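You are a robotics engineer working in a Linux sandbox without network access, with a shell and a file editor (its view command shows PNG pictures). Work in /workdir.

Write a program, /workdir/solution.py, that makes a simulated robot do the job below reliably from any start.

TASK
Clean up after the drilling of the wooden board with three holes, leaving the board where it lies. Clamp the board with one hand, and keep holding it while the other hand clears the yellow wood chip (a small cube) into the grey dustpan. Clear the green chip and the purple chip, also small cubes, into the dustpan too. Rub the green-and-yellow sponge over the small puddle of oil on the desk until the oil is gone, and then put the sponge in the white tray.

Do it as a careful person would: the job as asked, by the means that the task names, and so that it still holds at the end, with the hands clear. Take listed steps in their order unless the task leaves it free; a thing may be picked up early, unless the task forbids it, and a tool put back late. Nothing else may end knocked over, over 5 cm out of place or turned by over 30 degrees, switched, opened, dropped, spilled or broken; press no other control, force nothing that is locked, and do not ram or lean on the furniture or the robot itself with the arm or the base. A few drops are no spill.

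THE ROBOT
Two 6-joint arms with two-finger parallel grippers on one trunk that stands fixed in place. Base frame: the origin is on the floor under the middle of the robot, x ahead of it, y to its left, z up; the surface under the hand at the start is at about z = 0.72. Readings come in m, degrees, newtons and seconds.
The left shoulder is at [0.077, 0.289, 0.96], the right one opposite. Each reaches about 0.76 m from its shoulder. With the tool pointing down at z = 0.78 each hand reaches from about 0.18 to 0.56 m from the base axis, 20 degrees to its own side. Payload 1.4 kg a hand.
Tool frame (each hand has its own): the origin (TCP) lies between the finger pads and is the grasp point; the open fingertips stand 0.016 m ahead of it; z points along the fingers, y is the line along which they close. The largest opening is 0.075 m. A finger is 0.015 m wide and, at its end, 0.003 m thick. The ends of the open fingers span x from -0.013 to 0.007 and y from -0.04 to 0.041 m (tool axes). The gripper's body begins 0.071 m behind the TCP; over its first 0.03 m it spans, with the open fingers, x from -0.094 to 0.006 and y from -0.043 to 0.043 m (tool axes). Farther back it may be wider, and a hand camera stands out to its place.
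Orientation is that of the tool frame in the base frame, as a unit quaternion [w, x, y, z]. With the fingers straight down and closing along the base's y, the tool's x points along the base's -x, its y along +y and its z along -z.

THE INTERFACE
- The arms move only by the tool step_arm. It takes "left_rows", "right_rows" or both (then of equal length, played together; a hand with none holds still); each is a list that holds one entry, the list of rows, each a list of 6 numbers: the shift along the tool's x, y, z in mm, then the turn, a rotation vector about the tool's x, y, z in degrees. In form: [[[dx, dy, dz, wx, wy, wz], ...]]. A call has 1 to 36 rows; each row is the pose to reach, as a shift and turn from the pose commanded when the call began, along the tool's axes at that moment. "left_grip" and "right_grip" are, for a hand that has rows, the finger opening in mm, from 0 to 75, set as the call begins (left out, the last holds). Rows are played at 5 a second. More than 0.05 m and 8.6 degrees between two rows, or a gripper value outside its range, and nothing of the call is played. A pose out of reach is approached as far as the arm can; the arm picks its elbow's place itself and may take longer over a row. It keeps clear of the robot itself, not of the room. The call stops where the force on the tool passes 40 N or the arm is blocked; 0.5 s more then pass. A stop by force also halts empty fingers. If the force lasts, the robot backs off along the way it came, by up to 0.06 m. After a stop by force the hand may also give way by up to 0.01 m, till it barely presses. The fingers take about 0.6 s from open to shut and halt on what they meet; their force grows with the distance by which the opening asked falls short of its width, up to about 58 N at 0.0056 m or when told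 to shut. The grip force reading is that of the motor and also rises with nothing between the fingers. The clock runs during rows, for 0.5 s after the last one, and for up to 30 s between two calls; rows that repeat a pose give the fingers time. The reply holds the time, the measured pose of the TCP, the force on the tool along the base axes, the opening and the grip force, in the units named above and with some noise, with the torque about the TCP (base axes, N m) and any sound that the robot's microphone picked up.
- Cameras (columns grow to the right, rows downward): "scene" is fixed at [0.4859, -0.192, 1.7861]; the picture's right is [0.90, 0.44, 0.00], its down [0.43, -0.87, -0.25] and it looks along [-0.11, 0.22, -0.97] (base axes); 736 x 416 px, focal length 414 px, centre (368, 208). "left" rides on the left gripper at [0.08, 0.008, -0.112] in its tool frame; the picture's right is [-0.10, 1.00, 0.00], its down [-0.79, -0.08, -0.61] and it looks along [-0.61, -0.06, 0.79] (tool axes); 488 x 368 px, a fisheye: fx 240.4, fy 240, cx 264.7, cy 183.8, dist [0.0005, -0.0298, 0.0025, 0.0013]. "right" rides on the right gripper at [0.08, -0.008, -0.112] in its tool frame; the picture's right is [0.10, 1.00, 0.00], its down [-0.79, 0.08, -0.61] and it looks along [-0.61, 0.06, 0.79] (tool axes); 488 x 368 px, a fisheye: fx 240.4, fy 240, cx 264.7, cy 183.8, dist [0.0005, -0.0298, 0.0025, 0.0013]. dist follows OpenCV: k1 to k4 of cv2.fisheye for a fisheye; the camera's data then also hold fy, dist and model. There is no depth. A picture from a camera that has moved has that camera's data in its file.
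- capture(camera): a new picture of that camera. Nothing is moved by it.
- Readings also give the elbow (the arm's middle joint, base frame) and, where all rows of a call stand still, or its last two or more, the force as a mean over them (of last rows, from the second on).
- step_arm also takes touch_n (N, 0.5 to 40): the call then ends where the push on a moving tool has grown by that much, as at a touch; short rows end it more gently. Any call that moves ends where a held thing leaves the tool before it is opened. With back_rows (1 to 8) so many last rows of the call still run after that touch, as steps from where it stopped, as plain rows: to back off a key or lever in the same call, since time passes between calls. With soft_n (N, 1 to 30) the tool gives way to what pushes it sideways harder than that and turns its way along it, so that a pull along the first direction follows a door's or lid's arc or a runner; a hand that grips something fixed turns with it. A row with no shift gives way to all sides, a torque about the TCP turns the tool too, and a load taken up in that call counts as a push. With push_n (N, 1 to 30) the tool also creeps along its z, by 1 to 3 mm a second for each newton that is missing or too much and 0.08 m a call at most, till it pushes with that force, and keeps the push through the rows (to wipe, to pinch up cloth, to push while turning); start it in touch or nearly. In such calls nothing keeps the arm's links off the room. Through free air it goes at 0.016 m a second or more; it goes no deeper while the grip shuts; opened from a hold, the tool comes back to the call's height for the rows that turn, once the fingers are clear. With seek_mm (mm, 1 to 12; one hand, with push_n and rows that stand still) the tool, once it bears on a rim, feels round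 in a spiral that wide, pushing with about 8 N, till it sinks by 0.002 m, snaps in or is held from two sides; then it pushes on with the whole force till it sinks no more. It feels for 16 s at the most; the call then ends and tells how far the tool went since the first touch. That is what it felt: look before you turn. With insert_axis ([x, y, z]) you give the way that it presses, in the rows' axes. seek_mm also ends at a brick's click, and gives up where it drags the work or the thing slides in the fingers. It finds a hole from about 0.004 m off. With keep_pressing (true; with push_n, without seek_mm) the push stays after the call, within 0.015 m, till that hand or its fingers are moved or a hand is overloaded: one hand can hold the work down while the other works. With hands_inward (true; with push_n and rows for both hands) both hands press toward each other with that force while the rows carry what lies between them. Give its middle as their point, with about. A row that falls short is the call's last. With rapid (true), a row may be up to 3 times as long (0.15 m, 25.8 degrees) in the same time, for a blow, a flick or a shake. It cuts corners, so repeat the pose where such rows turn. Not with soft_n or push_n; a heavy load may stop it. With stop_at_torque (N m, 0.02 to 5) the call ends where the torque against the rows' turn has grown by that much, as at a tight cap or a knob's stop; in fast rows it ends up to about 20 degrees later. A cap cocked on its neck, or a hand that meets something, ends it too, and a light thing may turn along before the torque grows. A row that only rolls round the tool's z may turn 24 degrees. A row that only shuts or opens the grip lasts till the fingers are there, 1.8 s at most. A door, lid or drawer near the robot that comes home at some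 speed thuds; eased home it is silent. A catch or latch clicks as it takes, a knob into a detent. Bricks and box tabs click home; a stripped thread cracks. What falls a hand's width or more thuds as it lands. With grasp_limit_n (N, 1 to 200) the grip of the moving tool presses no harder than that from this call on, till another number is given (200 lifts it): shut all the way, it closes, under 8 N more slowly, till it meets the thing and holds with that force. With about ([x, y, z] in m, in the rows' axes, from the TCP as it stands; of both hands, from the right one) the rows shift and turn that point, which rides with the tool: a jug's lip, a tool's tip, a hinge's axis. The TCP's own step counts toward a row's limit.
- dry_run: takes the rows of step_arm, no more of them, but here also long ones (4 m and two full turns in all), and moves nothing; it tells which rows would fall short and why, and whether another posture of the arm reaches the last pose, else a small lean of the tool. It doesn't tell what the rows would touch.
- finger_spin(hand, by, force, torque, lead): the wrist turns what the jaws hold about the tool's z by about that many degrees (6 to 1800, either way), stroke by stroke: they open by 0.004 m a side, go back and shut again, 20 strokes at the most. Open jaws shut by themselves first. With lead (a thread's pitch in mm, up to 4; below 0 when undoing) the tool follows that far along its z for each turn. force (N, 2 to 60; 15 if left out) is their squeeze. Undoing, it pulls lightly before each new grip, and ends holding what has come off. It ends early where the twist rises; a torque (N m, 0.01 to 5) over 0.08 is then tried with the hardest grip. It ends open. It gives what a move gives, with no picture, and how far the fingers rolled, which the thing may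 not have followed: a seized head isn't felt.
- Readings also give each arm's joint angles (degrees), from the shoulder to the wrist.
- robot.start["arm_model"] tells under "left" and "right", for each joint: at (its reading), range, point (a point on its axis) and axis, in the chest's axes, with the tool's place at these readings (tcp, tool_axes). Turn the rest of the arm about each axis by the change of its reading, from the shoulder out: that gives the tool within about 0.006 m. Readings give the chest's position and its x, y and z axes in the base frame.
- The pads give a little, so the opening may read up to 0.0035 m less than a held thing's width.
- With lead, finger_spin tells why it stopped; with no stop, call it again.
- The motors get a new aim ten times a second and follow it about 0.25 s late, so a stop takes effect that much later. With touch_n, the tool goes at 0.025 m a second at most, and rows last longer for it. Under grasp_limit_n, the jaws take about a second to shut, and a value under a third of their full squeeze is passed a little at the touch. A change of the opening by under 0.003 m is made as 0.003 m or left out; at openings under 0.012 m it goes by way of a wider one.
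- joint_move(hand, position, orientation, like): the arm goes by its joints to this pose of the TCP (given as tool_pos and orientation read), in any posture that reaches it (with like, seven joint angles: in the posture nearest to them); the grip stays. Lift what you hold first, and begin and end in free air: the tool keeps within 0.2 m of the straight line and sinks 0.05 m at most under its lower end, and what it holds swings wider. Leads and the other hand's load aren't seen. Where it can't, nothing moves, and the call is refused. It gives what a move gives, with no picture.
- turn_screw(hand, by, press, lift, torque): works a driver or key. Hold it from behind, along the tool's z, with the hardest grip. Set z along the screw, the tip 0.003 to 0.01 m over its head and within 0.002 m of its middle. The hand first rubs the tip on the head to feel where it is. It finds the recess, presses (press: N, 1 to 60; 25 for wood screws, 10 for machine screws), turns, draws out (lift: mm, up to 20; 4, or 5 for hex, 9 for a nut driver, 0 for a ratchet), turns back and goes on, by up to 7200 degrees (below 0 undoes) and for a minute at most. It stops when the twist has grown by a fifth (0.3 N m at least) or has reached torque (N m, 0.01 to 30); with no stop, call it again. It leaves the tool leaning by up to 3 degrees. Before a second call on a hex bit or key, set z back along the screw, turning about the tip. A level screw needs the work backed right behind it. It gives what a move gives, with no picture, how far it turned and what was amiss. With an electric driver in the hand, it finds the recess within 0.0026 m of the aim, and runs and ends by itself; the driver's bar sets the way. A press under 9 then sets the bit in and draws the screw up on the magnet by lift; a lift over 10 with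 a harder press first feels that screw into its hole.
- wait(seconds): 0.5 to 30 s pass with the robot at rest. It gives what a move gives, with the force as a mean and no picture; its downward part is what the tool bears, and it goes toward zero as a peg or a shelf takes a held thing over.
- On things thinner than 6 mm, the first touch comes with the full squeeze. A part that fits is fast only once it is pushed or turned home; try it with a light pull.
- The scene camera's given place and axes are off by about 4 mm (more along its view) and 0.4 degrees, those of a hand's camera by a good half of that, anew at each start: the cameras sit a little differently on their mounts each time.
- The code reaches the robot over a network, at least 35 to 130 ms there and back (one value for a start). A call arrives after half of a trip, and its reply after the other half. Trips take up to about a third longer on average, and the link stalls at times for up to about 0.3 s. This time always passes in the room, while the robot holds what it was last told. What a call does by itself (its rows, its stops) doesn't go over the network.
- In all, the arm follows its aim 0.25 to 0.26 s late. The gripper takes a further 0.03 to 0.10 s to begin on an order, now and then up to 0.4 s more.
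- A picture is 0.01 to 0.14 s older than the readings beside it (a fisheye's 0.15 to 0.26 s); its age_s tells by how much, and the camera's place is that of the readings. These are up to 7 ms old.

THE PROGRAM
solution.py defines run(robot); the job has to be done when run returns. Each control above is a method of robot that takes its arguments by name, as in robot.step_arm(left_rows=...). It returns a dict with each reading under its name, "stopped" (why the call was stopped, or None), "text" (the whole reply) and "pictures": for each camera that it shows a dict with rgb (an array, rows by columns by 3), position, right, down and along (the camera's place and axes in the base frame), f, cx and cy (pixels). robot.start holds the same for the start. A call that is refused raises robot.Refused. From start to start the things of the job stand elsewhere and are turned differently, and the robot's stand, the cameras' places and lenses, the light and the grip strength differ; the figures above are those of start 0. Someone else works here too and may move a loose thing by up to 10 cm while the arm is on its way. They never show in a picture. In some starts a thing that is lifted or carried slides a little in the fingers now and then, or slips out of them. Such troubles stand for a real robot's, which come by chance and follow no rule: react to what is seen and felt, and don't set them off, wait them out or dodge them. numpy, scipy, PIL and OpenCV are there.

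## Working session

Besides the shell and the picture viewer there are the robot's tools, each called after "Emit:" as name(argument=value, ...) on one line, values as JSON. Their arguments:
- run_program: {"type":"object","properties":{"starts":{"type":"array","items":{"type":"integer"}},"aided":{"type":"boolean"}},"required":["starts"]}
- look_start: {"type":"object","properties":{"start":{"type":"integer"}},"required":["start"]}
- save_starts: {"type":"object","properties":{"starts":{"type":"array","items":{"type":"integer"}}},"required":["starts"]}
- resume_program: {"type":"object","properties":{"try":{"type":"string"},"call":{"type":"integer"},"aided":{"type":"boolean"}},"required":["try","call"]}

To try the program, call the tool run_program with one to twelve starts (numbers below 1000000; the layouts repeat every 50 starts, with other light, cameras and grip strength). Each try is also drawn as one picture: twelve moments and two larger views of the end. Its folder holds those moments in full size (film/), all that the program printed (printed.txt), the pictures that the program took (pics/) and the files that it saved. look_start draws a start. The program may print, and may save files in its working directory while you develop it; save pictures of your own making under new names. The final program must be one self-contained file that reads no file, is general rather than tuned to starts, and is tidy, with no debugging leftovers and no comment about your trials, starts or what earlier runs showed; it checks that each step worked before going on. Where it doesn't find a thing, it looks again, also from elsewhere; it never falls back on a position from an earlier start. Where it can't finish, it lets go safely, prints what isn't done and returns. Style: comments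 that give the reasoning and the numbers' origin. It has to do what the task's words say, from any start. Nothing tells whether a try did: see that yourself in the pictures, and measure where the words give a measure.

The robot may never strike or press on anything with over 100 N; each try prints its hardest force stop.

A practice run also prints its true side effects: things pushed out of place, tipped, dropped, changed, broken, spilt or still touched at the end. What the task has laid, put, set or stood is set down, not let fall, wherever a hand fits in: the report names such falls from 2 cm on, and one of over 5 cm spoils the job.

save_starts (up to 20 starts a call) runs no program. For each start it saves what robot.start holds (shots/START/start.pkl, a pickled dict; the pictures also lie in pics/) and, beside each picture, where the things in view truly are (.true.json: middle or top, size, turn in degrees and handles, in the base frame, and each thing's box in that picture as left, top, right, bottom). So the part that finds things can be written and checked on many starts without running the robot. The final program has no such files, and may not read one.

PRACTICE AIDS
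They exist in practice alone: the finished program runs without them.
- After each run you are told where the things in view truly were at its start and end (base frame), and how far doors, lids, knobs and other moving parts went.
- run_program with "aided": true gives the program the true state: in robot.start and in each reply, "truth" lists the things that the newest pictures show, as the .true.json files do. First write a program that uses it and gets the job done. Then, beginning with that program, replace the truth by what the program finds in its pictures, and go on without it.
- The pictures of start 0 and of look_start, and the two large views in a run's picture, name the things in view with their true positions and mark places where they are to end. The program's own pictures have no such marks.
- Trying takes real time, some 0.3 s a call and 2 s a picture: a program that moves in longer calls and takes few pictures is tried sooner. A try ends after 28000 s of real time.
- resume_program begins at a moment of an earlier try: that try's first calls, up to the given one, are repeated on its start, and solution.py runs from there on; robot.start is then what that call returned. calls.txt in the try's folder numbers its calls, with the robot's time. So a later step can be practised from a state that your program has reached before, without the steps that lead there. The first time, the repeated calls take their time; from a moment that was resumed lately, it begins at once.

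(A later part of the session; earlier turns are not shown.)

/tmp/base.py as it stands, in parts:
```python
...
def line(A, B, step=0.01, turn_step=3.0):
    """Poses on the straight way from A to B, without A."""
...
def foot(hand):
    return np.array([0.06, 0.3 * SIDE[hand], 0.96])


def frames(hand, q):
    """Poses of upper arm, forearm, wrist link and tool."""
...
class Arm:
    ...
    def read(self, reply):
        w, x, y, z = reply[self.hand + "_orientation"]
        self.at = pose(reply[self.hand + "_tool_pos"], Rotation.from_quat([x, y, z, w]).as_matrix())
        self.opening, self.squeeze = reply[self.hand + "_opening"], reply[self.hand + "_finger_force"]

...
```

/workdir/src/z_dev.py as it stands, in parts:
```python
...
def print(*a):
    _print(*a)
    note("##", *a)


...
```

Emit:
run_program(starts=[22,30,3])

```text
start 22: the program ran to its end; ended at 197 s after 131 calls; force stops 0; side effects: none; picture: runs/020_start22/film.png
truly, at the start (base frame, m): fitting board middle [0.613, -0.123, 0.733], turned 103.0 degrees; yellow block middle [0.681, -0.108, 0.761], turned 148.0 degrees; dustpan top [0.596, 0.278, 0.725], turned -178.0 degrees; green block middle [0.452, -0.005, 0.735], turned -50.0 degrees; purple block middle [0.681, 0.11, 0.735], turned -56.0 degrees; sponge middle [0.668, -0.294, 0.736]; tray top [0.385, -0.29, 0.724], turned 54.0 degrees; sorting tray middle [0.385, -0.29, 0.736], turned 54.0 degrees; dustpan middle [0.634, 0.279, 0.752], turned -178.0 degrees
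truly, at the end (base frame, m): fitting board middle [0.613, -0.123, 0.733], turned 103.0 degrees; yellow block middle [0.681, -0.108, 0.761], turned 148.0 degrees; dustpan top [0.596, 0.278, 0.725], turned -178.0 degrees; green block middle [0.452, -0.005, 0.735], turned -50.0 degrees; purple block middle [0.681, 0.11, 0.735], turned -56.0 degrees; sponge middle [0.668, -0.294, 0.736]; tray top [0.385, -0.29, 0.724], turned 54.0 degrees; USB cable middle [0.361, 0.66, 0.722]; USB cable connector middle [0.366, 0.669, 0.723], turned 0.0 degrees; sorting tray middle [0.385, -0.29, 0.736], turned 54.0 degrees; USB cable connector middle [0.307, 0.718, 0.723], turned 180.0 degrees

start 30: the program ran to its end; ended at 199 s after 131 calls; force stops 0; side effects: none; picture: runs/020_start30/film.png
truly, at the start (base frame, m): fitting board middle [0.531, -0.065, 0.733], turned 2.0 degrees; yellow block middle [0.534, -0.135, 0.761], turned 47.0 degrees; dustpan top [0.68, 0.29, 0.725], turned 176.0 degrees; green block middle [0.369, 0.004, 0.735], turned 62.0 degrees; purple block middle [0.687, -0.106, 0.735], turned -129.0 degrees; sponge middle [0.633, -0.295, 0.736]; tray top [0.462, -0.288, 0.724], turned 107.0 degrees; sorting tray middle [0.462, -0.288, 0.736], turned 107.0 degrees
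truly, at the end (base frame, m): fitting board middle [0.531, -0.065, 0.733], turned 2.0 degrees; yellow block middle [0.534, -0.135, 0.761], turned 47.0 degrees; dustpan top [0.68, 0.29, 0.725], turned 176.0 degrees; green block middle [0.369, 0.004, 0.735], turned 62.0 degrees; purple block middle [0.687, -0.106, 0.735], turned -129.0 degrees; sponge middle [0.633, -0.295, 0.736]; tray top [0.462, -0.288, 0.724], turned 107.0 degrees; USB cable middle [0.361, 0.66, 0.722]; USB cable connector middle [0.366, 0.669, 0.723], turned 0.0 degrees; sorting tray middle [0.462, -0.288, 0.736], turned 107.0 degrees

start 3: the program ran to its end; ended at 200 s after 131 calls; force stops 0; side effects: none; picture: runs/020_start3/film.png
truly, at the start (base frame, m): fitting board middle [0.487, -0.059, 0.733], turned 16.0 degrees; yellow block middle [0.506, -0.127, 0.761], turned 61.0 degrees; dustpan top [0.526, 0.278, 0.725], turned 9.0 degrees; green block middle [0.275, 0.072, 0.735], turned 88.0 degrees; purple block middle [0.636, -0.042, 0.735], turned 93.0 degrees; sponge middle [0.5, -0.302, 0.736]; tray top [0.323, -0.269, 0.724], turned -149.0 degrees; sorting tray middle [0.323, -0.269, 0.736], turned -149.0 degrees; dustpan middle [0.489, 0.272, 0.752], turned 9.0 degrees
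truly, at the end (base frame, m): fitting board middle [0.487, -0.059, 0.733], turned 16.0 degrees; yellow block middle [0.506, -0.127, 0.761], turned 61.0 degrees; dustpan top [0.526, 0.278, 0.725], turned 9.0 degrees; green block middle [0.275, 0.072, 0.735], turned 88.0 degrees; purple block middle [0.636, -0.042, 0.735], turned 93.0 degrees; sponge middle [0.5, -0.302, 0.736]; tray top [0.323, -0.269, 0.724], turned -149.0 degrees; USB cable middle [0.311, 0.66, 0.722]; sorting tray middle [0.323, -0.269, 0.736], turned -149.0 degrees; USB cable connector middle [0.316, 0.67, 0.723], turned 0.0 degrees; USB cable connector middle [0.257, 0.718, 0.723], turned 180.0 degrees; dustpan middle [0.489, 0.272, 0.752], turned 9.0 degrees; ream of paper middle [0.62, 0.57, 0.746], turned 170.0 degrees
```

```bash
cd /workdir; cat > t36.py <<'EOF'
import pickle,numpy as np,glob
from PIL import Image,ImageDraw
np.set_printoptions(precision=2,suppress=True,linewidth=170)
im=Image.new('RGB',(1260,6*140),'white');d=ImageDraw.Draw(im);row=0
for f in sorted(glob.glob('runs/020_*/moves.pkl')):
    L=pickle.load(open(f,'rb'))
    for h in ('left','right'):
        for k in (0,1):
            M=[m for m in L if m[0]==h and m[1]==k and not m[6]]
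            a0,q0,a1,q1=(np.degrees([m[i] for m in M]) for i in (2,3,4,5))
            lead=a1-q1;mv=q1-q0
            up=[np.median(lead[mv[:,j]>0.2,j]) for j in range(6)];dn=[np.median(lead[mv[:,j]<-0.2,j]) for j in range(6)]
            print(f[9:-10],h[0],k,len(M),'half',(np.array(up)-dn)/2,'mid',(np.array(up)+dn)/2)
            for j in range(6):
                cx,cy=105+210*j,70+140*row
                d.line((cx-100,cy,cx+100,cy),'gray');d.line((cx,cy-65,cx,cy+65),'gray')
                for x,y in zip(mv[:,j],lead[:,j]):
                    u,v=cx+np.clip(x,-4,4)*25,cy-y*30; d.ellipse((u-2,v-2,u+2,v+2),fill='red' if k else 'blue')
        row+=1
im.save('v/a.png')
EOF
python3 t36.py 2>/dev/null
```

```text
start22 l 0 30 half [0.2  0.57 0.21 0.06 0.25 0.28] mid [-0.09 -0.   -0.01 -0.    0.08 -0.04]
start22 l 1 30 half [0.18 0.87 0.04 0.15 0.18 0.29] mid [-0.03  0.01 -0.03  0.06  0.08  0.02]
start22 r 0 30 half [0.17 0.62 0.38 0.38 0.29 0.27] mid [-0.01 -0.06 -0.06 -0.06 -0.02  0.03]
start22 r 1 30 half [0.17 0.75 0.18 0.15 0.25 0.3 ] mid [-0.04 -0.04 -0.29  0.1   0.01 -0.1 ]
start3 l 0 30 half [0.22 0.64 0.2  0.21 0.29 0.31] mid [-0.   -0.04 -0.09  0.06  0.05  0.03]
start3 l 1 30 half [0.2  0.81 0.09 0.19 0.16 0.33] mid [ 0.03 -0.1   0.06  0.13 -0.06  0.06]
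start3 r 0 30 half [0.24 0.55 0.21 0.22 0.33 0.34] mid [-0.01 -0.01 -0.18  0.17 -0.03  0.08]
start3 r 1 30 half [0.21 0.8  0.13 0.23 0.27 0.32] mid [-0.05 -0.24  0.09 -0.03 -0.01 -0.02]
start30 l 0 30 half [0.21 0.65 0.33 0.21 0.29 0.24] mid [-0.03 -0.05 -0.07 -0.08  0.1  -0.05]
start30 l 1 30 half [0.16 1.01 0.52 0.28 0.24 0.27] mid [-0.04 -0.29  0.04 -0.28  0.01  0.04]
start30 r 0 30 half [0.17 0.66 0.28 0.33 0.17 0.36] mid [-0.06 -0.18 -0.02 -0.07  0.03 -0.04]
start30 r 1 30 half [0.17 0.87 0.14 0.25 0.18 0.25] mid [-0.04 -0.19 -0.07 -0.15  0.07  0.06]
```

View /workdir/v/a.png

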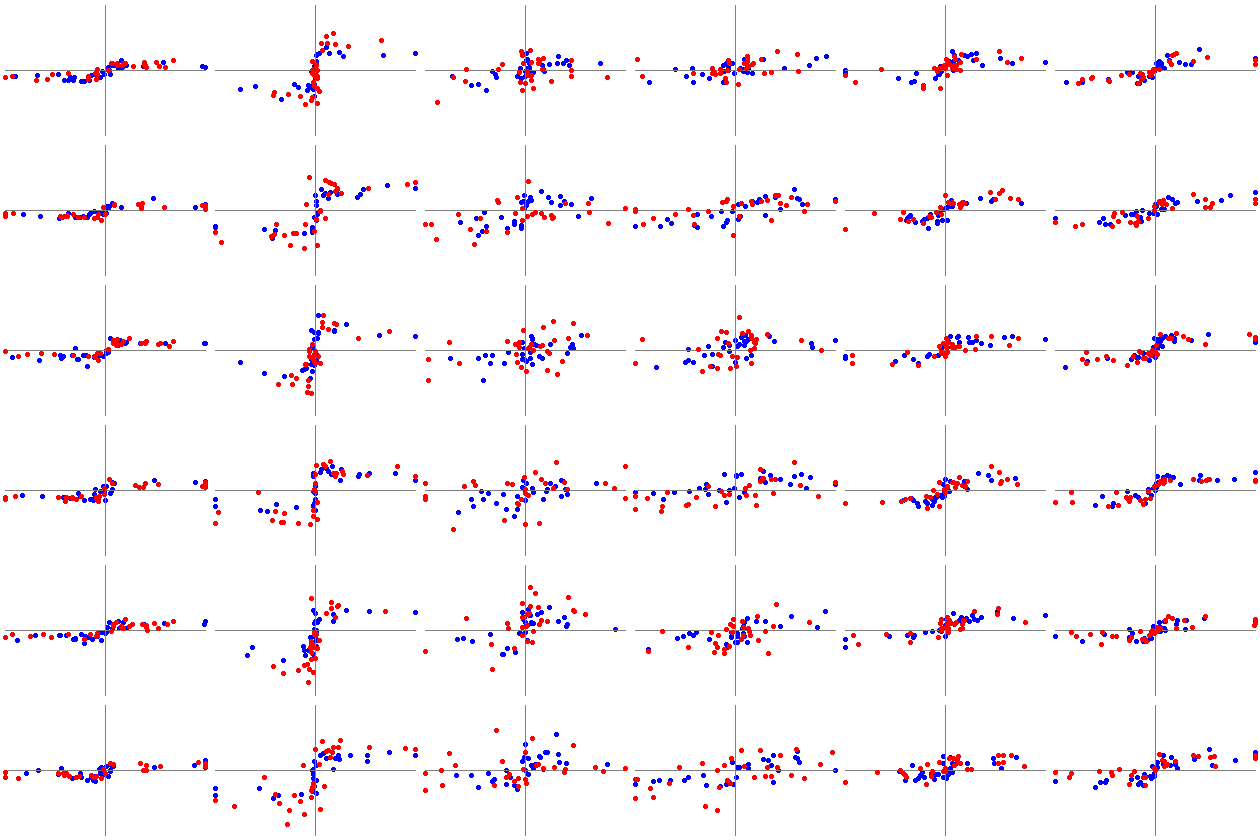

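```bash
cd /workdir; cat > t37.py <<'EOF'
for f in ('a_base','b_arm'): exec(open(f'src/{f}.py').read())
import pickle,glob
np.set_printoptions(precision=1,suppress=True,linewidth=170)
E={}
for f in sorted(glob.glob('runs/020_*/moves.pkl')):
    for h,k,a0,q0,a1,q1,out in pickle.load(open(f,'rb')):
        if out: continue
        P=lambda q:frames(h,q)[3][:3,3]
        r=np.linalg.norm(P(q0)[:2]-foot(h)[:2])
        for tag,s in (('band',1),('band.8',.8),('band1.2',1.2)):
            d=s*np.radians([0.2,0.2+1.07*r,0.25,0.2,0.25,0.3])
            E.setdefault((k,tag),[]).append(P(np.clip(q0,a1-d,a1+d))-P(q1))
        d=np.radians([0.2,0.2+1.07*r,0.25,0.2,0.25,0.3]);l=a0-q0
        E.setdefault((k,'band+lead'),[]).append(P(np.clip(q0,a1-np.maximum(d,l),a1-np.minimum(-d,l)))-P(q1))
        E.setdefault((k,'cart'),[]).append(P(a1)-P(a0)+P(q0)-P(q1))
for k,e in sorted(E.items()): e=np.array(e)*1000;print(k,'rms',np.sqrt((e**2).mean(0)),'max',np.abs(e).max(0),'mean',e.mean(0))
EOF
python3 t37.py
```

```text
(0, 'band') rms [1.1 0.9 1.2] max [3.  3.1 3.6] mean [ 0.4 -0.1  0.6]
(0, 'band+lead') rms [1.1 1.  1.3] max [3.1 3.  4. ] mean [ 0.3 -0.   0.5]
(0, 'band.8') rms [1.2 1.  1.4] max [3.5 2.9 4.9] mean [ 0.3 -0.1  0.5]
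(0, 'band1.2') rms [1.1 0.9 1.4] max [3.1 3.4 4. ] mean [ 0.4 -0.   0.6]
(0, 'cart') rms [2.8 2.2 5. ] max [ 8.1  9.  17.1] mean [-0.   0.   0.2]
(1, 'band') rms [1.1 0.8 2.8] max [3.5 2.4 6.2] mean [ 0.3 -0.1  1.3]
(1, 'band+lead') rms [1.2 0.9 3. ] max [3.8 2.5 9.1] mean [ 0.2 -0.2  1.1]
(1, 'band.8') rms [1.1 0.9 3.3] max [3.2 2.7 7.5] mean [ 0.3 -0.1  1.3]
(1, 'band1.2') rms [1.  0.9 2.9] max [3.8 2.6 7.7] mean [ 0.3 -0.2  1.3]
(1, 'cart') rms [2.3 3.1 9.8] max [ 6.3  7.6 26.8] mean [-0.  -0.   0.6]
```

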